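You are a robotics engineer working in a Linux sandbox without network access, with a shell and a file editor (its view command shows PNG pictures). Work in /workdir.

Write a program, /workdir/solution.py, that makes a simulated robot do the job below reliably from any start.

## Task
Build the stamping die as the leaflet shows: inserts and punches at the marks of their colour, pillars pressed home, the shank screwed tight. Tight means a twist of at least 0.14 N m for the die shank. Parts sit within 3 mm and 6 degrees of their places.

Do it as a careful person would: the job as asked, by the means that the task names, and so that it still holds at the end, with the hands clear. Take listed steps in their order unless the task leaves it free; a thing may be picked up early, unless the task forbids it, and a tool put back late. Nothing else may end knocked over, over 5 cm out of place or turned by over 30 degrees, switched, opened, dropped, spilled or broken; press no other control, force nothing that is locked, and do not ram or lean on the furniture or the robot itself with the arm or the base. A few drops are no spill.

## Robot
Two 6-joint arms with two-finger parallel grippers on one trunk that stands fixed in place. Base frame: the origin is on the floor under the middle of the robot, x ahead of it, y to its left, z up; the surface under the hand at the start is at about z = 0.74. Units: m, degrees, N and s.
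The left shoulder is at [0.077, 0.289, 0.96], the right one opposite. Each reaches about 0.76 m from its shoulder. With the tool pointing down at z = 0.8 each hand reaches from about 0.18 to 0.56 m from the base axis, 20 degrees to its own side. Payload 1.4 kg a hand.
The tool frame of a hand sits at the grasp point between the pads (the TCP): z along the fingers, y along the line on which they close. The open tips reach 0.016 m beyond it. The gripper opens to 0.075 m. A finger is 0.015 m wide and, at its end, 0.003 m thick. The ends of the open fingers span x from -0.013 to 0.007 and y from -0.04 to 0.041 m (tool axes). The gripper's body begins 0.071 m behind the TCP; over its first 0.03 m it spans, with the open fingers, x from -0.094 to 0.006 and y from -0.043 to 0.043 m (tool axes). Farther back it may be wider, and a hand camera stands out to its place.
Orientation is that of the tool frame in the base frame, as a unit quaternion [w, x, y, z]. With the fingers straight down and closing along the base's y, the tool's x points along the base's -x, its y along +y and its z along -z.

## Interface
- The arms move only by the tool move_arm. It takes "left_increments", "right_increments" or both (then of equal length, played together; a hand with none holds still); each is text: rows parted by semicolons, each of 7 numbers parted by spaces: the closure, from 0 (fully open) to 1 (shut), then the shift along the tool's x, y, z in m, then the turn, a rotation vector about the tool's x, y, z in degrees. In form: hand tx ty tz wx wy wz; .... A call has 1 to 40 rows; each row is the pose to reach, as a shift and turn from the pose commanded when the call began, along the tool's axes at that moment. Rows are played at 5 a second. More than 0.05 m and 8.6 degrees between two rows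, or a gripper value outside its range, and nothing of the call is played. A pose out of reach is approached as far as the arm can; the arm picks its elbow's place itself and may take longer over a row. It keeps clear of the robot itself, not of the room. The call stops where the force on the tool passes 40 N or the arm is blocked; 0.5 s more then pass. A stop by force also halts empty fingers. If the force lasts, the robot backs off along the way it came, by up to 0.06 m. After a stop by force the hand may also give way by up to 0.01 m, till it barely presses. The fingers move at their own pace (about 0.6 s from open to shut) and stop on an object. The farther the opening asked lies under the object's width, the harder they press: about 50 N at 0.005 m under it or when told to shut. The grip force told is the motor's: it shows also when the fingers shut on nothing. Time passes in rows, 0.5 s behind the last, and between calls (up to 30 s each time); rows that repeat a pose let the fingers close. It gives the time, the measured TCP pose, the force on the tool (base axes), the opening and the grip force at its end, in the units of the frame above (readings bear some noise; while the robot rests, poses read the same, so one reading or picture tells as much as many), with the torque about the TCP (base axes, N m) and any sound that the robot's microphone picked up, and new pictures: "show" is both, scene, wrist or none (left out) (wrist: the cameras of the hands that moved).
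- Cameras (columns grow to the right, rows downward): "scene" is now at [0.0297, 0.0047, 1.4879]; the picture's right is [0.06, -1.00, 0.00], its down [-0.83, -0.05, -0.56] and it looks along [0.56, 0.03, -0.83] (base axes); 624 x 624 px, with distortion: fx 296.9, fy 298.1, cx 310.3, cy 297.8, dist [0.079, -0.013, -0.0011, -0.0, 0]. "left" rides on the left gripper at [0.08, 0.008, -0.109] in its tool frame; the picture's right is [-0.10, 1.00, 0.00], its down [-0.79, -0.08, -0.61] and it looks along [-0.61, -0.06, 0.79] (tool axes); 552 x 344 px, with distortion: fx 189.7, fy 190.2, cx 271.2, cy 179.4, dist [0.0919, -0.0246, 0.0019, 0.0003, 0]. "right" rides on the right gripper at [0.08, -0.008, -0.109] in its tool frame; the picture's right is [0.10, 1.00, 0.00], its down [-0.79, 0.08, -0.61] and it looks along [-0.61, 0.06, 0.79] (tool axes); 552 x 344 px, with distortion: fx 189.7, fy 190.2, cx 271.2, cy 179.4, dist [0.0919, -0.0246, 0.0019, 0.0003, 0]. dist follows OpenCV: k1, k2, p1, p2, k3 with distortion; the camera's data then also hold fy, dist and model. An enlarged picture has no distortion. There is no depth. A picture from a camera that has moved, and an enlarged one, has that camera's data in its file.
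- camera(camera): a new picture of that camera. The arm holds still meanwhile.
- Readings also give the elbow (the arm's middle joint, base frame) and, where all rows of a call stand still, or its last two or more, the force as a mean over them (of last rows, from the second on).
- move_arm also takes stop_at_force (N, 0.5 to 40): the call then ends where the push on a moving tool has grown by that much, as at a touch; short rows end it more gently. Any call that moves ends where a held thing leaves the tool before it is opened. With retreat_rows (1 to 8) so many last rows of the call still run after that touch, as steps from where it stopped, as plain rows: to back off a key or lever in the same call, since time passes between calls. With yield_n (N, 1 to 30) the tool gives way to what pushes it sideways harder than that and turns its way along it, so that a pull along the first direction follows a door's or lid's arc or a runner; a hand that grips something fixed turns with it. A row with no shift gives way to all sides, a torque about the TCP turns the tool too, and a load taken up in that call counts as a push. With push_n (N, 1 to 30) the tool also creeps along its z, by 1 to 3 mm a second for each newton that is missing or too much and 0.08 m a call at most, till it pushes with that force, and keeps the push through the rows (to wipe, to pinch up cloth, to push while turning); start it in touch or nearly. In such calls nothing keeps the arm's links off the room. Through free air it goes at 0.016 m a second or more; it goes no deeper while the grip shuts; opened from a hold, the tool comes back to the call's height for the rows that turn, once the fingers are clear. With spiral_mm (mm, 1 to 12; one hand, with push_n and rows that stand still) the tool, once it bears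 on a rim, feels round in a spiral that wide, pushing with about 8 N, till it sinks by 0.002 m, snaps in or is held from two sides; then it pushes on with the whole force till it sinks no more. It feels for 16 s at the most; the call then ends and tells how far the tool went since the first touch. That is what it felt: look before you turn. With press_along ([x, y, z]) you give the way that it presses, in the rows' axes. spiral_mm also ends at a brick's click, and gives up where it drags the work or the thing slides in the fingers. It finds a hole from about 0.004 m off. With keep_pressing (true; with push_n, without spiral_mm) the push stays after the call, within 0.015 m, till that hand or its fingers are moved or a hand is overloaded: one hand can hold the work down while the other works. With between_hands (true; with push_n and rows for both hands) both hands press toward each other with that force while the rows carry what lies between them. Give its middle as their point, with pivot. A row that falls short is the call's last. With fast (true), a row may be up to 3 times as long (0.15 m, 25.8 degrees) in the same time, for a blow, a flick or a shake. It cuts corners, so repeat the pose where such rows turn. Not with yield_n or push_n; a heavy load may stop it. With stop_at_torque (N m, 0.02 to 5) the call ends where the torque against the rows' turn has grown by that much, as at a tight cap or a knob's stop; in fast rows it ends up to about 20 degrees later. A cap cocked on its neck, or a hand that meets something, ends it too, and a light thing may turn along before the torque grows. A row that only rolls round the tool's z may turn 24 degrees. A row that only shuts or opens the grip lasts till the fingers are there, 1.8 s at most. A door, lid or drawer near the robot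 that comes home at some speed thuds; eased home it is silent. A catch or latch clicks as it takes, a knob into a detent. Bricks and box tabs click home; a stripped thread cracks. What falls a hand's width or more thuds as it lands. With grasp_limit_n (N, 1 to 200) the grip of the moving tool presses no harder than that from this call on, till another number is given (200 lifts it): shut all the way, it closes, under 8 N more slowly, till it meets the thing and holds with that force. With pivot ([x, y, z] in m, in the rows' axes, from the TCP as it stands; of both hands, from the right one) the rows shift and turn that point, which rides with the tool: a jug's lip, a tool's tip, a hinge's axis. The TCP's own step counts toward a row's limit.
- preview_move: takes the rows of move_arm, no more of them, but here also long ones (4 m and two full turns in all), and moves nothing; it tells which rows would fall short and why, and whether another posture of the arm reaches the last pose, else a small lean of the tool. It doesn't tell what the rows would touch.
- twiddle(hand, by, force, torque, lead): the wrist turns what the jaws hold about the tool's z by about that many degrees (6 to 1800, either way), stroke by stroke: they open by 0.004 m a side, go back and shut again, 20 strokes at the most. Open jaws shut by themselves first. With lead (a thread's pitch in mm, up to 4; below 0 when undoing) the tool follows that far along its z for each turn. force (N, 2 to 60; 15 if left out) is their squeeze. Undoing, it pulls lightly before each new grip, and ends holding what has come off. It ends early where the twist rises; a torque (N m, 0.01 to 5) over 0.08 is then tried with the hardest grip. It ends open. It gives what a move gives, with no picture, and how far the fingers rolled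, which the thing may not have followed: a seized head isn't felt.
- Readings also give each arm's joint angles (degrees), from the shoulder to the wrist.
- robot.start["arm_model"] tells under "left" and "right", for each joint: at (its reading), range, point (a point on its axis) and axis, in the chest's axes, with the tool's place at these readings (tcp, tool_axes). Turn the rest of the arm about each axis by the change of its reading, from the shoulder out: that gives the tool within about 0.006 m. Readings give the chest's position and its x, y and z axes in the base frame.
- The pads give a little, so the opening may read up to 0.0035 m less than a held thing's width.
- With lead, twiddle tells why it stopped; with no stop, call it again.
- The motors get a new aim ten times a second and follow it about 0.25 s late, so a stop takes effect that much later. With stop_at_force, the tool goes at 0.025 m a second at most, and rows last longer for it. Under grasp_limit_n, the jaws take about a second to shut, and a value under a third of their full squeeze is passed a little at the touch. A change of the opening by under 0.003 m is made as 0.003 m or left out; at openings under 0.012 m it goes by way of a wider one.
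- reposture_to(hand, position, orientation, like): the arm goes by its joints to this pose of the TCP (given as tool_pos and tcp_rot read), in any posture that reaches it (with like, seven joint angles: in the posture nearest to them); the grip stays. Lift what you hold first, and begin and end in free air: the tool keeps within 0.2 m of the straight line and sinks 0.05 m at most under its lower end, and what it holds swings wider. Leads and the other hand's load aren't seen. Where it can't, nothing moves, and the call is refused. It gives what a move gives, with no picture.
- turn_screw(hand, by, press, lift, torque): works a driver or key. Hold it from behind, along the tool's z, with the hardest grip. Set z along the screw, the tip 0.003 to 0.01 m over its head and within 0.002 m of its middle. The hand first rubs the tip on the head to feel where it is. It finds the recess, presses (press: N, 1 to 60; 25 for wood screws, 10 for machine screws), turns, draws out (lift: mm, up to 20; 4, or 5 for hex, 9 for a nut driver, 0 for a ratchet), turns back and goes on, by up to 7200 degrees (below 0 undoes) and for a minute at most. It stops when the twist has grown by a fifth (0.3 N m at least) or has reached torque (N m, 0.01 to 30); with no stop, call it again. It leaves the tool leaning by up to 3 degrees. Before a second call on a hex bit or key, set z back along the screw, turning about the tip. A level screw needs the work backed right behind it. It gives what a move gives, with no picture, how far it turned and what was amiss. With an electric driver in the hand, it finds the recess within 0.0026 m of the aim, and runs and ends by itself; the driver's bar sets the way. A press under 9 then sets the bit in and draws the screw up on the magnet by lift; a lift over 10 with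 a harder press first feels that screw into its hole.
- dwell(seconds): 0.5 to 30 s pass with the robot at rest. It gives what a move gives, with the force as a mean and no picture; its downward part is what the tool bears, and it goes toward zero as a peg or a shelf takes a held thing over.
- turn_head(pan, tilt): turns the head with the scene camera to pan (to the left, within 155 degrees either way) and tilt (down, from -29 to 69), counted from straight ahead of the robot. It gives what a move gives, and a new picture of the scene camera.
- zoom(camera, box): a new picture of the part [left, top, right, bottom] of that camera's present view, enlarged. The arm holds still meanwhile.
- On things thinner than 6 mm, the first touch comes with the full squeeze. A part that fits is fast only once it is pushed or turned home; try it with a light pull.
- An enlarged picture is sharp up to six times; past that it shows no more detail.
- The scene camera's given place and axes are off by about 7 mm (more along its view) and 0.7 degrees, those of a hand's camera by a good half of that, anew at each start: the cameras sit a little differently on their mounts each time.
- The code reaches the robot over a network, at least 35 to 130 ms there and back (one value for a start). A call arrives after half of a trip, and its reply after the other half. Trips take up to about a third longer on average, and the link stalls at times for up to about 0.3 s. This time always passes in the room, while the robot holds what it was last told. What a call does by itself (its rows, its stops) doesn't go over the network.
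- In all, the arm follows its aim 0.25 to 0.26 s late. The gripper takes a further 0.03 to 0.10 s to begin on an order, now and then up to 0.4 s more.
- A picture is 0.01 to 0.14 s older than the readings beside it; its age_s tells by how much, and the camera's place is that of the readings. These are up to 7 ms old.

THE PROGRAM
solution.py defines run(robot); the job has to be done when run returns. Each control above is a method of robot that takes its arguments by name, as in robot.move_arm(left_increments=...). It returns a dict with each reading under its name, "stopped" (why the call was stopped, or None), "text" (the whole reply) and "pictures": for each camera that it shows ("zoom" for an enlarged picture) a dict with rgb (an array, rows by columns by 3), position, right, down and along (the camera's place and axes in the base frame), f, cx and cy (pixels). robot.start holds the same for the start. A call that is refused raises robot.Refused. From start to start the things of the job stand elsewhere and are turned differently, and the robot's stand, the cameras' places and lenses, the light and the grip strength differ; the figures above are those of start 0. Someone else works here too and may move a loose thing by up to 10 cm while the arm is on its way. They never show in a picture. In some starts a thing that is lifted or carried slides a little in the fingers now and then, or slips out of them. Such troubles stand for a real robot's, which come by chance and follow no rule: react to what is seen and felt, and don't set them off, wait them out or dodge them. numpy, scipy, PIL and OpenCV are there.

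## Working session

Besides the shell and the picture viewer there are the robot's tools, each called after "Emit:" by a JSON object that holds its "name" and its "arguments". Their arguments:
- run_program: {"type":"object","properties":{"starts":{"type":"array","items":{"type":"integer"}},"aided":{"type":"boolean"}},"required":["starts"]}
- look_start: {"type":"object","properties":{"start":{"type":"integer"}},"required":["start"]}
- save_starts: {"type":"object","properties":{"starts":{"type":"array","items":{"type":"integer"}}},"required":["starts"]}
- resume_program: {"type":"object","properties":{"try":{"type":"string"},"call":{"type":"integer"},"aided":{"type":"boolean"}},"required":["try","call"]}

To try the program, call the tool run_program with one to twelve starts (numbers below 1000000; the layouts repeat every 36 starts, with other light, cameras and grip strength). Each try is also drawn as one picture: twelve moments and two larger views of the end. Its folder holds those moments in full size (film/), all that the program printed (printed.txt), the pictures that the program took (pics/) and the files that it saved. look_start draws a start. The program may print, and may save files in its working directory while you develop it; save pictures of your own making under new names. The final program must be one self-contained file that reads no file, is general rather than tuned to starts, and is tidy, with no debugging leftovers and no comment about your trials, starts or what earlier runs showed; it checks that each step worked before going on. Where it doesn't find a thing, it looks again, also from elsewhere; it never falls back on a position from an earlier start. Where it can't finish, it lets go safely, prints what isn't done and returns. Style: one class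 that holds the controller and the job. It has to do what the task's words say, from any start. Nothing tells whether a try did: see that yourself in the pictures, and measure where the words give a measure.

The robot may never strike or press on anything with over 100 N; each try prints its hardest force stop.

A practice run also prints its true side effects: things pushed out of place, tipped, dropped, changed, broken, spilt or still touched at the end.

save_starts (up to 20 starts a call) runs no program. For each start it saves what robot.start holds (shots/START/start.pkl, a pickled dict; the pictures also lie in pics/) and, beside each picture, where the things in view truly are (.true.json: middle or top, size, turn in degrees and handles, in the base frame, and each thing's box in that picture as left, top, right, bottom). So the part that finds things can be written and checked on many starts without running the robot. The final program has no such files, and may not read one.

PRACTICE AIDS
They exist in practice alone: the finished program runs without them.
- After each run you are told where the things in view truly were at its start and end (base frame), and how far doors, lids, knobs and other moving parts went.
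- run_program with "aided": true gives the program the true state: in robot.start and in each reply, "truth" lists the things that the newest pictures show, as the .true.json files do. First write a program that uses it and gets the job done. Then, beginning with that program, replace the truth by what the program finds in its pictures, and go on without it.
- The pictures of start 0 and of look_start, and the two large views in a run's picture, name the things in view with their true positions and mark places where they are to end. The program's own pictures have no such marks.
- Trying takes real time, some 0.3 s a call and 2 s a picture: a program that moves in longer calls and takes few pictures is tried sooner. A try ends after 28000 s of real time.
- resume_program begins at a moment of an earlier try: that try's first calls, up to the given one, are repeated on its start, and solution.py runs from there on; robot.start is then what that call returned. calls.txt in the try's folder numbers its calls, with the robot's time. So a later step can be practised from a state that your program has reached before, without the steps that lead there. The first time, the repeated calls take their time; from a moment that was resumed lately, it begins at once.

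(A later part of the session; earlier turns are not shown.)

Emit:
{"name": "run_program", "arguments": {"starts": [199,90,92,93,94,97,188,192]}}

```text
start 199: the program ran to its end; ended at 1733 s after 966 calls; force stops 0; side effects: none; picture: runs/060_start199/film.png
truly, at the start (base frame, m): die shoe middle [0.58, 0.199, 0.752], turned 95.0 degrees; strip guide middle [0.674, 0.542, 0.754], turned 24.0 degrees; die spring middle [0.397, 0.091, 0.756], turned 162.0 degrees; bronze bush middle [0.333, 0.189, 0.751], turned -2.0 degrees; strip guide middle [0.479, 0.452, 0.754], turned 34.0 degrees; die spring middle [0.352, 0.282, 0.756], turned 163.0 degrees; bronze bush middle [0.324, -0.023, 0.751], turned 15.0 degrees; pilot insert middle [0.384, -0.06, 0.752], turned 126.0 degrees; pilot punch middle [0.54, -0.182, 0.778], turned -90.0 degrees; slot insert middle [0.455, -0.05, 0.752], turned 51.0 degrees; slot punch middle [0.54, -0.099, 0.779], turned -90.0 degrees; form insert middle [0.436, -0.11, 0.752], turned 14.0 degrees; form punch middle [0.54, -0.224, 0.778], turned -90.0 degrees; parting insert middle [0.307, -0.141, 0.752], turned -63.0 degrees; parting punch middle [0.54, -0.14, 0.778], turned -90.0 degrees; stripper plate middle [0.275, 0.45, 0.745], turned -87.0 degrees
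truly, at the end (base frame, m): die shoe middle [0.291, 0.047, 0.752], turned 95.0 degrees; strip guide middle [0.269, 0.045, 0.762], turned -85.0 degrees; die spring middle [0.284, 0.112, 0.802], turned 132.0 degrees; bronze bush middle [0.285, 0.113, 0.829], turned -2.0 degrees; strip guide middle [0.312, 0.049, 0.762], turned -85.0 degrees; die spring middle [0.296, -0.018, 0.802], turned 106.0 degrees; bronze bush middle [0.296, -0.019, 0.829], turned 6.0 degrees; pilot insert middle [0.294, 0.008, 0.76], turned 95.0 degrees; pilot punch middle [0.293, 0.007, 0.81], turned -85.0 degrees; slot insert middle [0.292, 0.034, 0.76], turned 95.0 degrees; slot punch middle [0.291, 0.033, 0.81], turned -85.0 degrees; form insert middle [0.29, 0.06, 0.76], turned 96.0 degrees; form punch middle [0.289, 0.059, 0.81], turned -85.0 degrees; parting insert middle [0.288, 0.086, 0.76], turned -85.0 degrees; parting punch middle [0.287, 0.085, 0.81], turned -85.0 degrees; stripper plate middle [0.29, 0.047, 0.781], turned 95.0 degrees
The die is built.
[966 t1734 f564] real 1809 cpu 121

start 90: the program ran to its end; ended at 1586 s after 694 calls; force stops 0; side effects: none; picture: runs/060_start90/film.png
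truly, at the start (base frame, m): die shoe middle [0.472, 0.161, 0.752], turned -37.0 degrees; strip guide middle [0.557, 0.375, 0.754], turned 110.0 degrees; die spring middle [0.262, 0.054, 0.756], turned 73.0 degrees; bronze bush middle [0.51, -0.343, 0.751], turned 17.0 degrees; strip guide middle [0.281, 0.259, 0.754], turned -42.0 degrees; die spring middle [0.558, -0.117, 0.756], turned -77.0 degrees; bronze bush middle [0.266, 0.174, 0.751], turned 164.0 degrees; pilot insert middle [0.374, -0.144, 0.752], turned -8.0 degrees; pilot punch middle [0.49, -0.182, 0.778], turned -90.0 degrees; slot insert middle [0.313, 0.034, 0.752], turned 168.0 degrees; slot punch middle [0.49, -0.099, 0.779], turned -90.0 degrees; form insert middle [0.328, -0.166, 0.752], turned 48.0 degrees; form punch middle [0.49, -0.224, 0.778], turned -90.0 degrees; parting insert middle [0.337, -0.011, 0.752], turned -172.0 degrees; parting punch middle [0.49, -0.14, 0.778], turned -90.0 degrees; stripper plate middle [0.393, 0.597, 0.745], turned 164.0 degrees
truly, at the end (base frame, m): die shoe middle [0.31, 0.038, 0.752], turned -36.0 degrees; strip guide middle [0.323, 0.055, 0.762], turned -36.0 degrees; die spring middle [0.404, -0.079, 0.756], turned 97.0 degrees; bronze bush middle [0.51, -0.343, 0.751], turned 17.0 degrees; strip guide middle [0.297, 0.02, 0.762], turned -36.0 degrees; die spring middle [0.558, -0.117, 0.756], turned -77.0 degrees; bronze bush middle [0.464, 0.28, 0.751], turned -162.0 degrees; pilot insert middle [0.278, 0.061, 0.76], turned -36.0 degrees; pilot punch middle [0.49, -0.182, 0.778], turned -90.0 degrees; slot insert middle [0.299, 0.045, 0.76], turned -36.0 degrees; slot punch middle [0.49, -0.099, 0.779], turned -90.0 degrees; form insert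 middle [0.32, 0.03, 0.76], turned 144.0 degrees; form punch middle [0.49, -0.224, 0.778], turned -90.0 degrees; parting insert middle [0.341, 0.014, 0.76], turned 144.0 degrees; parting punch middle [0.49, -0.14, 0.778], turned -90.0 degrees; stripper plate middle [0.393, 0.597, 0.745], turned 164.0 degrees
Not done: pillar, stripper, spring, spring, bush, bush, holder, red punch, yellow punch, blue punch, grey punch, top plate, shank, tightening the shank
[694 t1586 f2208] real 1194 cpu 332

start 92: the program ran to its end; ended at 2061 s after 1041 calls; force stops 0; side effects: none; picture: runs/060_start92/film.png
truly, at the start (base frame, m): die shoe middle [0.416, 0.225, 0.752], turned -91.0 degrees; strip guide middle [0.514, 0.15, 0.754], turned -69.0 degrees; die spring middle [0.295, -0.151, 0.756], turned 13.0 degrees; bronze bush middle [0.355, -0.102, 0.751], turned -167.0 degrees; strip guide middle [0.254, 0.202, 0.754], turned 161.0 degrees; die spring middle [0.329, 0.052, 0.756], turned 1.0 degrees; bronze bush middle [0.36, -0.155, 0.751], turned -23.0 degrees; pilot insert middle [0.555, -0.112, 0.752], turned 21.0 degrees; pilot punch middle [0.49, -0.182, 0.778], turned -90.0 degrees; slot insert middle [0.233, 0.05, 0.752], turned 112.0 degrees; slot punch middle [0.49, -0.099, 0.779], turned -90.0 degrees; form insert middle [0.371, -0.272, 0.752], turned -42.0 degrees; form punch middle [0.49, -0.224, 0.778], turned -90.0 degrees; parting insert middle [0.275, -0.058, 0.752], turned -97.0 degrees; parting punch middle [0.49, -0.14, 0.778], turned -90.0 degrees; stripper plate middle [0.268, 0.416, 0.745], turned -106.0 degrees
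truly, at the end (base frame, m): die shoe middle [0.364, -0.001, 0.752], turned -91.0 degrees; strip guide middle [0.342, 0.0, 0.762], turned -91.0 degrees; die spring middle [0.362, -0.066, 0.802], turned 24.0 degrees; bronze bush middle [0.362, -0.066, 0.829], turned -143.0 degrees; strip guide middle [0.386, -0.001, 0.762], turned 89.0 degrees; die spring middle [0.366, 0.066, 0.802], turned 21.0 degrees; bronze bush middle [0.365, 0.066, 0.829], turned 2.0 degrees; pilot insert middle [0.365, 0.039, 0.76], turned 89.0 degrees; pilot punch middle [0.364, 0.039, 0.81], turned 88.0 degrees; slot insert middle [0.364, 0.013, 0.76], turned 88.0 degrees; slot punch middle [0.364, 0.013, 0.81], turned -93.0 degrees; form insert middle [0.363, -0.014, 0.76], turned 88.0 degrees; form punch middle [0.262, 0.144, 0.746], turned 140.0 degrees; parting insert middle [0.363, -0.039, 0.76], turned -91.0 degrees; parting punch middle [0.49, -0.14, 0.778], turned -90.0 degrees; stripper plate middle [0.363, -0.001, 0.781], turned 88.0 degrees
Not done: blue punch, grey punch, top plate, shank, tightening the shank
[1041 t2061 f662] real 1374 cpu 146

start 93: the program ran to its end; ended at 1220 s after 698 calls; force stops 0; side effects: none; picture: runs/060_start93/film.png
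truly, at the start (base frame, m): die shoe middle [0.332, 0.074, 0.752], turned -61.0 degrees; strip guide middle [0.514, 0.241, 0.754], turned 78.0 degrees; die spring middle [0.333, -0.281, 0.756], turned 161.0 degrees; bronze bush middle [0.501, -0.053, 0.751], turned -161.0 degrees; strip guide middle [0.652, 0.479, 0.754], turned -66.0 degrees; die spring middle [0.514, 0.009, 0.756], turned 28.0 degrees; bronze bush middle [0.575, -0.106, 0.751], turned -11.0 degrees; pilot insert middle [0.398, -0.258, 0.752], turned -107.0 degrees; pilot punch middle [0.49, -0.282, 0.778], turned -90.0 degrees; slot insert middle [0.297, -0.164, 0.752], turned -88.0 degrees; slot punch middle [0.49, -0.199, 0.779], turned -90.0 degrees; form insert middle [0.398, -0.202, 0.752], turned 72.0 degrees; form punch middle [0.49, -0.324, 0.778], turned -90.0 degrees; parting insert middle [0.389, -0.127, 0.752], turned 67.0 degrees; parting punch middle [0.49, -0.24, 0.778], turned -90.0 degrees; stripper plate middle [0.267, 0.378, 0.745], turned -100.0 degrees
truly, at the end (base frame, m): die shoe middle [0.306, 0.046, 0.752], turned -62.0 degrees; strip guide middle [0.287, 0.035, 0.762], turned -62.0 degrees; die spring middle [0.337, -0.013, 0.802], turned -164.0 degrees; strip guide middle [0.326, 0.056, 0.762], turned -62.0 degrees; die spring middle [0.275, 0.104, 0.802], turned 13.0 degrees; pilot insert middle [0.288, 0.08, 0.76], turned -62.0 degrees; pilot punch middle [0.288, 0.079, 0.81], turned -61.0 degrees; slot insert middle [0.3, 0.057, 0.76], turned -62.0 degrees; slot punch middle [0.3, 0.057, 0.81], turned -62.0 degrees; form insert middle [0.312, 0.034, 0.76], turned 119.0 degrees; form punch middle [0.313, 0.034, 0.81], turned 118.0 degrees; parting insert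 middle [0.324, 0.011, 0.76], turned 118.0 degrees; parting punch middle [0.325, 0.011, 0.81], turned -61.0 degrees; stripper plate middle [0.306, 0.045, 0.781], turned 118.0 degrees; punch plate middle [0.307, 0.045, 0.827], turned 118.0 degrees; top plate middle [0.306, 0.046, 0.851], turned -62.0 degrees
The die is built.
[698 t1220 f437] real 1187 cpu 86

start 94: the program ran to its end; ended at 1581 s after 877 calls; force stops 0; side effects: none; picture: runs/060_start94/film.png
truly, at the start (base frame, m): die shoe middle [0.515, 0.057, 0.752], turned -92.0 degrees; strip guide middle [0.239, 0.407, 0.754], turned 53.0 degrees; die spring middle [0.352, -0.035, 0.756], turned -39.0 degrees; bronze bush middle [0.553, -0.087, 0.751], turned -175.0 degrees; strip guide middle [0.605, 0.384, 0.754], turned 60.0 degrees; die spring middle [0.414, -0.433, 0.756], turned 86.0 degrees; bronze bush middle [0.361, -0.201, 0.751], turned -8.0 degrees; pilot insert middle [0.24, -0.139, 0.752], turned -128.0 degrees; pilot punch middle [0.49, -0.282, 0.778], turned -90.0 degrees; slot insert middle [0.238, 0.035, 0.752], turned 64.0 degrees; slot punch middle [0.49, -0.199, 0.779], turned -90.0 degrees; form insert middle [0.355, -0.325, 0.752], turned 28.0 degrees; form punch middle [0.49, -0.324, 0.778], turned -90.0 degrees; parting insert middle [0.226, -0.028, 0.752], turned -169.0 degrees; parting punch middle [0.49, -0.24, 0.778], turned -90.0 degrees; stripper plate middle [0.249, 0.167, 0.745], turned -83.0 degrees
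truly, at the end (base frame, m): die shoe middle [0.365, 0.0, 0.752], turned -92.0 degrees; strip guide middle [0.343, 0.001, 0.762], turned -92.0 degrees; die spring middle [0.368, 0.066, 0.802], turned -21.0 degrees; strip guide middle [0.388, 0.0, 0.762], turned -92.0 degrees; die spring middle [0.363, -0.066, 0.802], turned 149.0 degrees; bronze bush middle [0.367, 0.066, 0.829], turned 13.0 degrees; pilot insert middle [0.366, 0.039, 0.76], turned -92.0 degrees; pilot punch middle [0.366, 0.038, 0.81], turned -92.0 degrees; slot insert middle [0.365, 0.013, 0.76], turned 88.0 degrees; slot punch middle [0.366, 0.013, 0.81], turned -91.0 degrees; form insert middle [0.365, -0.013, 0.76], turned 88.0 degrees; form punch middle [0.364, -0.013, 0.81], turned -90.0 degrees; parting insert middle [0.364, -0.039, 0.76], turned -92.0 degrees; parting punch middle [0.364, -0.04, 0.81], turned -91.0 degrees; stripper plate middle [0.365, 0.0, 0.781], turned -92.0 degrees; punch plate middle [0.365, 0.0, 0.827], turned 88.0 degrees
The die is built.
[877 t1581 f574] real 1343 cpu 104

start 97: the program ran to its end; ended at 1356 s after 756 calls; force stops 0; side effects: none; picture: runs/060_start97/film.png
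truly, at the start (base frame, m): die shoe middle [0.323, 0.124, 0.752], turned 74.0 degrees; strip guide middle [0.554, 0.245, 0.754], turned -98.0 degrees; die spring middle [0.657, -0.183, 0.756], turned 98.0 degrees; bronze bush middle [0.314, -0.24, 0.751], turned 52.0 degrees; strip guide middle [0.568, 0.402, 0.754], turned 85.0 degrees; die spring middle [0.599, -0.026, 0.756], turned -145.0 degrees; bronze bush middle [0.337, -0.305, 0.751], turned 40.0 degrees; pilot insert middle [0.222, -0.143, 0.752], turned -118.0 degrees; pilot punch middle [0.49, -0.232, 0.778], turned -90.0 degrees; slot insert middle [0.423, 0.075, 0.752], turned 2.0 degrees; slot punch middle [0.49, -0.149, 0.779], turned -90.0 degrees; form insert middle [0.295, -0.166, 0.752], turned -4.0 degrees; form punch middle [0.49, -0.274, 0.778], turned -90.0 degrees; parting insert middle [0.268, -0.043, 0.752], turned -51.0 degrees; parting punch middle [0.49, -0.19, 0.778], turned -90.0 degrees; stripper plate middle [0.261, 0.43, 0.745], turned -81.0 degrees
truly, at the end (base frame, m): die shoe middle [0.305, 0.047, 0.752], turned 74.0 degrees; strip guide middle [0.326, 0.04, 0.762], turned -106.0 degrees; bronze bush middle [0.287, -0.017, 0.829], turned 92.0 degrees; strip guide middle [0.284, 0.052, 0.762], turned 74.0 degrees; die spring middle [0.286, -0.017, 0.802], turned -128.0 degrees; bronze bush middle [0.323, 0.11, 0.829], turned 97.0 degrees; pilot insert middle [0.295, 0.009, 0.76], turned -106.0 degrees; pilot punch middle [0.294, 0.008, 0.81], turned -106.0 degrees; slot insert middle [0.302, 0.034, 0.76], turned -106.0 degrees; slot punch middle [0.301, 0.033, 0.81], turned -106.0 degrees; form insert middle [0.309, 0.059, 0.76], turned 74.0 degrees; form punch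 middle [0.308, 0.058, 0.81], turned -106.0 degrees; parting insert middle [0.316, 0.084, 0.76], turned -106.0 degrees; parting punch middle [0.316, 0.083, 0.81], turned -106.0 degrees; stripper plate middle [0.305, 0.046, 0.781], turned 74.0 degrees; punch plate middle [0.305, 0.046, 0.827], turned -106.0 degrees
The die is built.
[756 t1356 f522] real 1254 cpu 95

start 188: the program ran to its end; ended at 1343 s after 740 calls; force stops 0; side effects: none; picture: runs/060_start188/film.png
truly, at the start (base frame, m): die shoe middle [0.306, 0.149, 0.752], turned 173.0 degrees; strip guide middle [0.553, 0.46, 0.754], turned -128.0 degrees; die spring middle [0.402, 0.261, 0.756], turned 61.0 degrees; bronze bush middle [0.261, -0.143, 0.751], turned 108.0 degrees; strip guide middle [0.461, 0.632, 0.754], turned 159.0 degrees; die spring middle [0.247, -0.2, 0.756], turned 57.0 degrees; bronze bush middle [0.583, -0.153, 0.751], turned -98.0 degrees; pilot insert middle [0.365, -0.107, 0.752], turned -25.0 degrees; pilot punch middle [0.49, -0.132, 0.778], turned -90.0 degrees; slot insert middle [0.372, 0.05, 0.752], turned -55.0 degrees; slot punch middle [0.49, -0.049, 0.779], turned -90.0 degrees; form insert middle [0.398, -0.028, 0.752], turned 82.0 degrees; form punch middle [0.49, -0.174, 0.778], turned -90.0 degrees; parting insert middle [0.223, -0.021, 0.752], turned 68.0 degrees; parting punch middle [0.49, -0.09, 0.778], turned -90.0 degrees; stripper plate middle [0.265, 0.58, 0.745], turned -97.0 degrees
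truly, at the end (base frame, m): die shoe middle [0.302, 0.046, 0.752], turned 173.0 degrees; strip guide middle [0.305, 0.068, 0.762], turned 173.0 degrees; die spring middle [0.367, 0.037, 0.802], turned 31.0 degrees; bronze bush middle [0.368, 0.038, 0.829], turned 122.0 degrees; strip guide middle [0.299, 0.023, 0.762], turned 173.0 degrees; die spring middle [0.237, 0.053, 0.802], turned 82.0 degrees; bronze bush middle [0.237, 0.053, 0.829], turned -56.0 degrees; pilot insert middle [0.341, 0.041, 0.76], turned -7.0 degrees; pilot punch middle [0.341, 0.04, 0.81], turned 173.0 degrees; slot insert middle [0.315, 0.044, 0.76], turned -7.0 degrees; slot punch middle [0.315, 0.044, 0.81], turned 173.0 degrees; form insert middle [0.289, 0.047, 0.76], turned -6.0 degrees; form punch middle [0.289, 0.047, 0.81], turned 173.0 degrees; parting insert middle [0.263, 0.05, 0.76], turned -6.0 degrees; parting punch middle [0.264, 0.05, 0.81], turned 173.0 degrees; stripper plate middle [0.303, 0.045, 0.781], turned 173.0 degrees
The die is built.
[740 t1343 f431] real 1218 cpu 83

start 192: the program ran to its end; ended at 2075 s after 825 calls; force stops 0; side effects: none; picture: runs/060_start192/film.png
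truly, at the start (base frame, m): die shoe middle [0.414, 0.11, 0.752], turned -89.0 degrees; strip guide middle [0.26, 0.232, 0.754], turned -129.0 degrees; die spring middle [0.264, 0.115, 0.756], turned 18.0 degrees; bronze bush middle [0.289, -0.047, 0.751], turned 55.0 degrees; strip guide middle [0.545, 0.322, 0.754], turned -126.0 degrees; die spring middle [0.327, 0.071, 0.756], turned -55.0 degrees; bronze bush middle [0.356, -0.28, 0.751], turned 111.0 degrees; pilot insert middle [0.239, -0.121, 0.752], turned -178.0 degrees; pilot punch middle [0.49, -0.232, 0.778], turned -90.0 degrees; slot insert middle [0.26, 0.024, 0.752], turned 49.0 degrees; slot punch middle [0.49, -0.149, 0.779], turned -90.0 degrees; form insert middle [0.415, -0.285, 0.752], turned 167.0 degrees; form punch middle [0.49, -0.274, 0.778], turned -90.0 degrees; parting insert middle [0.334, -0.128, 0.752], turned -125.0 degrees; parting punch middle [0.49, -0.19, 0.778], turned -90.0 degrees; stripper plate middle [0.234, 0.391, 0.745], turned -104.0 degrees
truly, at the end (base frame, m): die shoe middle [0.353, 0.017, 0.752], turned -90.0 degrees; strip guide middle [0.331, 0.017, 0.762], turned 90.0 degrees; die spring middle [0.352, 0.083, 0.802], turned 60.0 degrees; bronze bush middle [0.422, -0.138, 0.751], turned 114.0 degrees; die spring middle [0.221, -0.144, 0.756], turned -63.0 degrees; bronze bush middle [0.356, -0.28, 0.751], turned 111.0 degrees; pilot insert middle [0.353, 0.056, 0.76], turned -89.0 degrees; pilot punch middle [0.49, -0.232, 0.778], turned -90.0 degrees; slot insert middle [0.353, 0.03, 0.76], turned 90.0 degrees; slot punch middle [0.49, -0.149, 0.779], turned -90.0 degrees; form insert middle [0.353, 0.004, 0.76], turned -89.0 degrees; form punch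 middle [0.49, -0.274, 0.778], turned -90.0 degrees; parting insert middle [0.354, -0.022, 0.76], turned -90.0 degrees; parting punch middle [0.49, -0.19, 0.778], turned -90.0 degrees; stripper plate middle [0.353, 0.017, 0.781], turned 91.0 degrees; punch plate middle [0.404, 0.361, 0.745], turned -130.0 degrees
Not done: spring, bush, bush, holder, red punch, yellow punch, blue punch, grey punch, top plate, shank, tightening the shank
[825 t2075 f1209] real 1216 cpu 175
```

```bash
cd /workdir; dev/sm 060 150 22 | cut -c1-150
```

```text
== 060_start188 The die is built. [740 t1343 f431] real 1218 cpu 83 
== 060_start192 Not done: spring, bush, bush, holder, red punch, yellow punch, blue punch, grey punch, top plate, shank, tightening the shank [825 t20
[359] !! check_ground something new is in the way
[370] !! find_closely the spring is not where it was
[377] review ['spring'] [] [-0. 0.8 -1.9 0.3 0.1 0. ] s0.80 7
[377] leads spring [[223.0, -63.0]]
[386] PROP propped lying spring [157. -94. 741.] tilt 74 1.03
[386] PROP propped lying spring [159. -32. 745.] tilt 31 1.02
[386] hunt spring loose None 62 true []
[417] seek ['spring'] 18
[423] review ['spring'] [] [-0.1 0.9 -2. 0.3 0.1 -0. ] s0.80 7
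[423] leads spring [[223.0, -63.0]]
[431] PROP propped lying spring [159. 32. 747.] tilt 8 1.01
[431] PROP propped lying spring [161. 14. 808.] tilt 4 0.8
[431] hunt spring loose None 60 true []
[462] seek ['spring'] 20
[468] review ['spring'] [] [ 0.1 0.9 -1.9 0.3 0. -0. ] s0.80 7
[468] leads spring [[223.0, -63.0]]
[476] PROP propped lying spring [ 156. -104. 730.] tilt 38 1.05
[476] PROP propped lying spring [158. -52. 703.] tilt 10 0.9
[476] hunt spring loose None 60 true []
[507] seek ['spring'] 22
[513] review ['spring'] [] [-0.2 0.9 -2. 0.3 0.1 0. ] s0.80 7
[513] leads spring [[223.0, -63.0]]
== 060_start199 The die is built. [966 t1734 f564] real 1809 cpu 121 
[175] enter yellow insert right [ 3.2 0. -1.1]
[268] TEXT move_arm stopped in row 21 (left hand): the held thing left the tool; the commanded pose is now the measured one
[310] DROP pillar lift
[310] !! take injected drop
[318] put_away left
[338] !! find_closely the pillar is not where it was
[347] !! find_closely the pillar is not where it was
[700] enter blue punch right None
[743] DROP grey punch lift
[743] !! take injected drop
[750] review ['grey punch'] [] [ 4.7 -1.6 -2.9 -0.7 -0.5 -0.2] s0.71 18
[754] hunt grey punch racked [ 540. -141. 745.] 1 true []
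[818] DROP shank lift
[818] !! take injected drop
[826] review ['shank'] [] [ 0.1 -0.9 -2. -0.3 -0.2 0. ] s0.74 9
[830] hunt shank racked [ 537. -270. 764.] 1 true []
== 060_start90 Not done: pillar, stripper, spring, spring, bush, bush, holder, red punch, yellow punch, blue punch, grey punch, top plate, shank, tigh
[133] !! grasp the fingers missed the red insert
[261] enter grey insert right [ 3.4 -0. -0. ]
[338] DROP pillar lift
[338] !! take injected drop
[371] put_away right
[380] !! find_closely the pillar is not where it was
[389] !! find_closely the pillar is not where it was
[395] review ['pillar'] [] [ 0.6 0.6 -2.2 0.2 -0.1 -0. ] s0.66 24
[399] leads pillar [[488.0, -12.0]]
[406] PROP propped lying pillar [471. -15. 776.] tilt 30 0.96
[406] PROP propped lying pillar [435. -15. 764.] tilt 33 0.89
[406] hunt pillar loose None 73 true []
[428] leads pillar [[488.0, -12.0]]
[435] PROP propped lying pillar [469. -16. 779.] tilt 52 0.94
[435] PROP propped lying pillar [512. -14. 785.] tilt 3 0.86
[435] hunt pillar loose None 61 true []
[440] !! find_closely the pillar is not where it was
[445] review ['pillar'] [] [-1. 2.6 -2.7 0.3 -0.3 0.1] s0.67 24
[449] leads pillar [[488.0, -12.0], [110.0, -574.0]]
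[456] PROP propped lying pillar [479. -58. 796.] tilt 7 0.92
[456] PROP propped lying pillar [483. -98. 788.] tilt 33 0.9
[465] PROP propped pillar [ 160. -659. 833.] tilt 4 1.0
== 060_start92 Not done: blue punch, grey punch, top plate, shank, tightening the shank [1041 t2061 f662] real 1374 cpu 146 
[130] enter red insert right [ 3.3 -0. -0.8]
[290] DROP pillar lift
[290] !! take injected drop
[297] review ['pillar'] [] [ 0. -0.9 1.9 -0.1 -0.1 -0. ] s0.68 24
[301] hunt pillar racked [489. -12. 745.] 1 true []
[307] TEXT move_arm stopped in row 8 (right hand): the held thing left the tool; the commanded pose is now the measured one
[315] review ['pillar'] [] [ 0.1 -0.9 2.1 -0.2 -0.1 -0. ] s0.68 24
[319] hunt pillar racked [492. -17. 746.] 1 true []
[537] DROP red punch lift
[537] !! take injected drop
[554] put_away right
[566] !! grasp the fingers missed the red punch
[580] !! grasp the fingers missed the red punch
[593] !! grasp the fingers missed the red punch
[606] !! grasp the fingers missed the red punch
[620] !! grasp the fingers missed the red punch
[633] !! grasp the fingers missed the red punch
[690] enter red punch right [ 3.3 -0. -0.6]
[691] TEXT move_arm stopped in row 5 (right hand): the held thing left the tool; the commanded pose is now the measured one
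[700] review ['red punch'] [] [ 1.6 1.8 2.3 -0.1 -0.1 0.1] s0.66 18
[704] seated red punch False [-1.4 -0.1 -6.8 0.1 -1. 0.1] s0.24 [ 1.2 -0.5 8.7 0.6 10.4 0.2] s0.20 [ 1. 0.6 4. -1.4 8.7 -0. ] s0.29
[704] leads red punch [[257.0, 137.0], [367.0, 45.0], [501.0, -248.0]]
== 060_start93 The die is built. [698 t1220 f437] real 1187 cpu 86 
[173] plan_pickup guide twist_for [ 0. 0. 30.]
[191] !! find_closely the guide is not where it was
== 060_start94 The die is built. [877 t1581 f574] real 1343 cpu 104 
[239] press guide False '' 4.0 [ 1.2 -0.1 6.9]
[247] press guide False '' 4.0 [ 1.1 -0.7 6.7]
[418] TEXT move_arm stopped in row 11 (right hand): the held thing left the tool; the commanded pose is now the measured one
[435] TEXT move_arm heard: thud | stopped in row 8 (right hand): the held thing left the tool; the commanded pose is now the measured one
[552] TEXT move_arm heard: thud | stopped in row 5 (right hand): the held thing left the tool; the commanded pose is now the measured one
[562] !! find_closely the blue punch is not where it was
[571] !! find_closely the blue punch is not where it was
[580] !! find_closely the blue punch is not where it was
[593] !! grasp the fingers missed the blue punch
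[609] !! grasp the fingers missed the blue punch
[625] !! grasp the fingers missed the blue punch
[636] !! find_closely the blue punch is not where it was
== 060_start97 The die is built. [756 t1356 f522] real 1254 cpu 95 
[98] TEXT move_arm stopped in row 3 (right hand): the held thing left the tool; the commanded pose is now the measured one
[116] TEXT move_arm stopped in row 16 (left hand): the held thing left the tool; the commanded pose is now the measured one
[128] !! find_closely the yellow insert is not where it was
```

```bash
cd /workdir; ALL=1 dev/tg 060_start90 330 402 170 | head -70; echo; ALL=1 dev/tg 060_start199 304 362 170 | head -60
```

```text
[331 t654 f348] travel [-0.3 1. 1.5] 
[332 t654 f349] find_closely pillar [488.4 -12.3 744.9] [0.78]
[333 t656 f349] glide [-0.3 0.6 0.3] 143.5
[334 t658 f349] glide [-0.1 0.1 -0.9] 102.3
[335 t659 f349] grasp pillar w 13.0
[336 t660 f349] glide [-0.6 -0.5 -3. ] 109.2
[338 t662 f349] DROP pillar lift
[338 t662 f349] !! take injected drop
[338 t662 f349] TROUBLE injected drop.
[339 t664 f349] glide [-2.4 -1.4 -4.3] C 146.4
[340 t664 f354] see_grip [-0.7 -0.5 0.1 0.1 2.8 -0. ] s0.63 [ 0.1 -0.4 1.8 0.1 -0.7 -0.1] s0.78 [-2.9 -0.3 -2.4 0.1 -0.1 -0.1] s0.78 [-3.1 -0.2 -2.4 0.1 -2. -0. ] s0.60 [
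[341 t668 f354] travel [-2.2 -2.4 -5.5] 
[342 t670 f354] glide [ 0.5 -1.4 11.5] C 137.6
[343 t671 f354] glide [-2. -1.4 -1.7] C 138.9
[344 t672 f354] glide [-1.7 -1.2 -1.9] 138.7
[345 t673 f354] glide [-1.1 -0.5 -1.4] 139.2
[346 t674 f354] glide [-1. -0.2 -1.1] 139.5
[347 t676 f354] glide [ 0.5 0.2 11.2] C 137.4
[348 t677 f354] glide [ 0.2 -2.1 -1.3] C 139.1
[349 t678 f354] glide [ 0. 0.7 -1.5] 138.9
[350 t680 f354] glide [ 0.6 0.8 11.7] C 137.8
[351 t681 f354] glide [ 1.2 -1.4 1.4] C 142.2
[352 t682 f354] glide [ 1. -0.5 1.3] 142.1
[353 t683 f354] glide [ 0.8 -0.1 1.4] 142.2
[354 t685 f354] glide [ 0.8 0.4 11.1] C 137.3
[355 t686 f354] glide [-0.5 -0.3 3.1] C 143.4
[356 t687 f354] glide [-0.4 0.8 -1. ] 139.2
[357 t688 f354] glide [-0.5 0.5 -1.4] 138.9
[358 t690 f354] glide [ 0.8 0.8 10.8] C 136.9
[359 t691 f354] glide [ 1.1 -1.5 -1.2] C 138.8
[360 t692 f354] glide [-0.2 -0.6 -0.9] 139.1
[361 t694 f354] glide [ 3.3 1.6 10.2] C 136.3
[362 t695 f354] glide [ 0.6 -1.1 -0.6] C 138.8
[363 t696 f354] glide [0.5 0.3 0.7] 140.1
[364 t697 f354] glide [ 1.4 0.7 10.3] C 136.5
[365 t699 f354] glide [-1.1 -0.7 -2.8] C 136.7
[366 t700 f354] glide [-0.2 0.8 -0.3] 139.2
[367 t701 f354] glide [-0.3 -1. -1.4] C 124.7
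[367 t701 f354] enter pillar right [ 1.9 -1.5 -0.7]
[368 t703 f354] glide [-1.8 -2.8 -0.6] C 109.5
[369 t704 f354] lean [0. 0. 0.] [484.9 -16.7 848.5] [-1.1, -1.1, -1.8]
[371 t707 f354] glide [ 3.3 -0.3 6.8] 165.3
[371 t707 f354] put_away right
[372 t708 f354] glide [ 0.9 -1.5 1.5] C 186.8
[374 t718 f354] travel [0.9 1.1 2.8] 
[374 t718 f354] free_hands
[377 t718 f362] review [] [] [ 0.6 0.6 -2.2 0.2 -0.1 -0. ] s0.66 8
[379 t730 f362] travel [ 2.4 -0. 2.9] 
[380 t730 f363] !! find_closely the pillar is not where it was
[380 t730 f363] TROUBLE the pillar is not where it was.
[381 t731 f363] glide [0.1 0.8 1.3] C 177.4
[383 t741 f363] travel [-1.4 0.9 0.8] 
[383 t741 f363] free_hands
[386 t741 f371] review [] [] [ 0.6 0.6 -2.4 0.3 -0.1 0. ] s0.65 8
[388 t752 f371] travel [ 0.6 1.1 -0.4] 
[389 t752 f372] !! find_closely the pillar is not where it was
[389 t752 f372] TROUBLE the pillar is not where it was.
[390 t754 f372] glide [-1. 0.7 -0.8] C 171.8
[392 t764 f372] travel [-1.3 1.7 -0. ] 
[392 t764 f372] free_hands
[395 t764 f396] review ['pillar'] [] [ 0.6 0.6 -2.2 0.2 -0.1 -0. ] s0.66 24
[398 t777 f396] travel [1.3 1.5 0.2] 
[399 t777 f397] fell_in pillar False loose [0.39]
[399 t777 f397] leads pillar [[488.0, -12.0]]
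[401 t780 f397] travel [ 0.7 -0.2 -0.9] 

[304 t602 f312] find_closely pillar [541.5 -19.2 744.7] [0.7]
[305 t603 f312] glide [-0.5 -0.2 0.3] 143.2
[306 t606 f312] glide [-0.5 0. 0.8] 103.7
[307 t607 f312] grasp pillar w 13.1
[308 t608 f312] glide [-1.2 -0. -3.1] 128.3
[310 t610 f312] DROP pillar lift
[310 t610 f312] !! take injected drop
[310 t610 f312] TROUBLE injected drop.
[311 t612 f312] glide [-1.2 0.7 -0.6] C 148.1
[312 t612 f317] see_grip [-0.2 0.8 -0. -0. 8.3 0.1] s0.57 [-3.1 -1. -3.8 -0.3 5. 0.1] s0.58 [-0.3 0.3 0.2 0.2 -0.2 -0.1] s0.40 [ 4.4 -0.9 2.6 -0.3 -6.3 0.1] s0.62 [-0. -1
[312 t612 f317] landing pillar [424. 120. 740.] [-31. 22. 104. 36. -21. -60.]
[314 t620 f317] travel [-2. 2.7 -4.3] 
[315 t622 f317] glide [-2.4 1.7 1. ] C 121.6
[316 t623 f317] lean [0. 0. 0.] [422.1 123.8 862.1] [0.4, 1.0, 0.6]
[318 t625 f317] glide [ 0.9 -1.1 1.1] 148.2
[318 t625 f317] put_away left
[319 t626 f317] glide [ 0.1 -0.2 0.9] C 169.1
[321 t636 f317] travel [-0.1 2.2 2.5] 
[321 t636 f317] free_hands
[324 t636 f334] review [] [('lying pillar', ([492., 162.]))] [ 0. -0.5 -1.2 0.2 -0.2 0. ] s0.64 17
[326 t648 f334] travel [-0.9 0.8 -0.4] 
[327 t648 f340] find_closely lying pillar [498.1 162.9 739.3] [0.4, 0.26, 0.27, 0.54, 0.55, 0.53]
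[328 t650 f340] glide [-0.1 1.1 0.8] 34.1
[329 t651 f340] glide [ 0.3 -0.2 -0.5] 15.8
[330 t652 f340] grasp lying pillar w 13.1
[331 t653 f340] glide [ 1. -1. -0.] 27.5
[331 t653 f340] landing lying pillar [424. 140. 740.] [-21. 39. 104. 31. -4. -82.]
[332 t656 f340] travel [ 1. 1.2 -0.4] 
[333 t658 f340] glide [-4.5 1.9 0.7] C 14.2
[334 t659 f340] lean [0. 0. 0.] [419. 141.3 754.7] [0.0, 0.4, 2.5]
[336 t662 f340] glide [-0.4 -0.5 1. ] 40.7
[337 t664 f340] travel [-0.4 0.1 -0.5] 
[338 t664 f347] !! find_closely the pillar is not where it was
[338 t664 f347] TROUBLE the pillar is not where it was.
[339 t666 f347] glide [-0.5 -0.1 0.3] C 86.9
[341 t674 f347] travel [ 0.1 -0.9 -0.8] 
[341 t674 f347] free_hands
[344 t674 f355] review [] [] [ 0. -0.4 -1.1 0.2 -0.2 0. ] s0.64 8
[346 t685 f355] travel [ 0.6 -1.8 0.7] 
[347 t685 f362] !! find_closely the pillar is not where it was
[347 t685 f362] TROUBLE the pillar is not where it was.
[348 t687 f362] glide [-1.2 -0.5 -0. ] C 169.1
[350 t697 f362] travel [-0.5 -0.9 0.2] 
[350 t697 f362] free_hands
[353 t697 f370] review [] [('lying pillar', ([410., 144.]))] [ 0. -0.4 -0.9 0.3 -0.2 0. ] s0.65 8
[355 t706 f370] travel [-0.5 -0.1 0. ] 
[356 t706 f377] find_closely lying pillar [418.9 142. 734.8] [0.5, 0.29, 0.3, 0.34, 0.31, 0.45, 0.48]
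[357 t708 f377] glide [-0.1 -0.8 0.1] 29.0
[358 t709 f377] glide [1.5 1.2 5.6] 17.5
[359 t710 f377] glide [ 1. -0.7 5. ] 16.9
[360 t711 f377] glide [1.9 0.9 5.3] 17.3
[361 t712 f377] glide [ 1.9 -0.8 5. ] 16.9
[362 t713 f377] glide [ 1.9 -1. 4.9] 16.8
```

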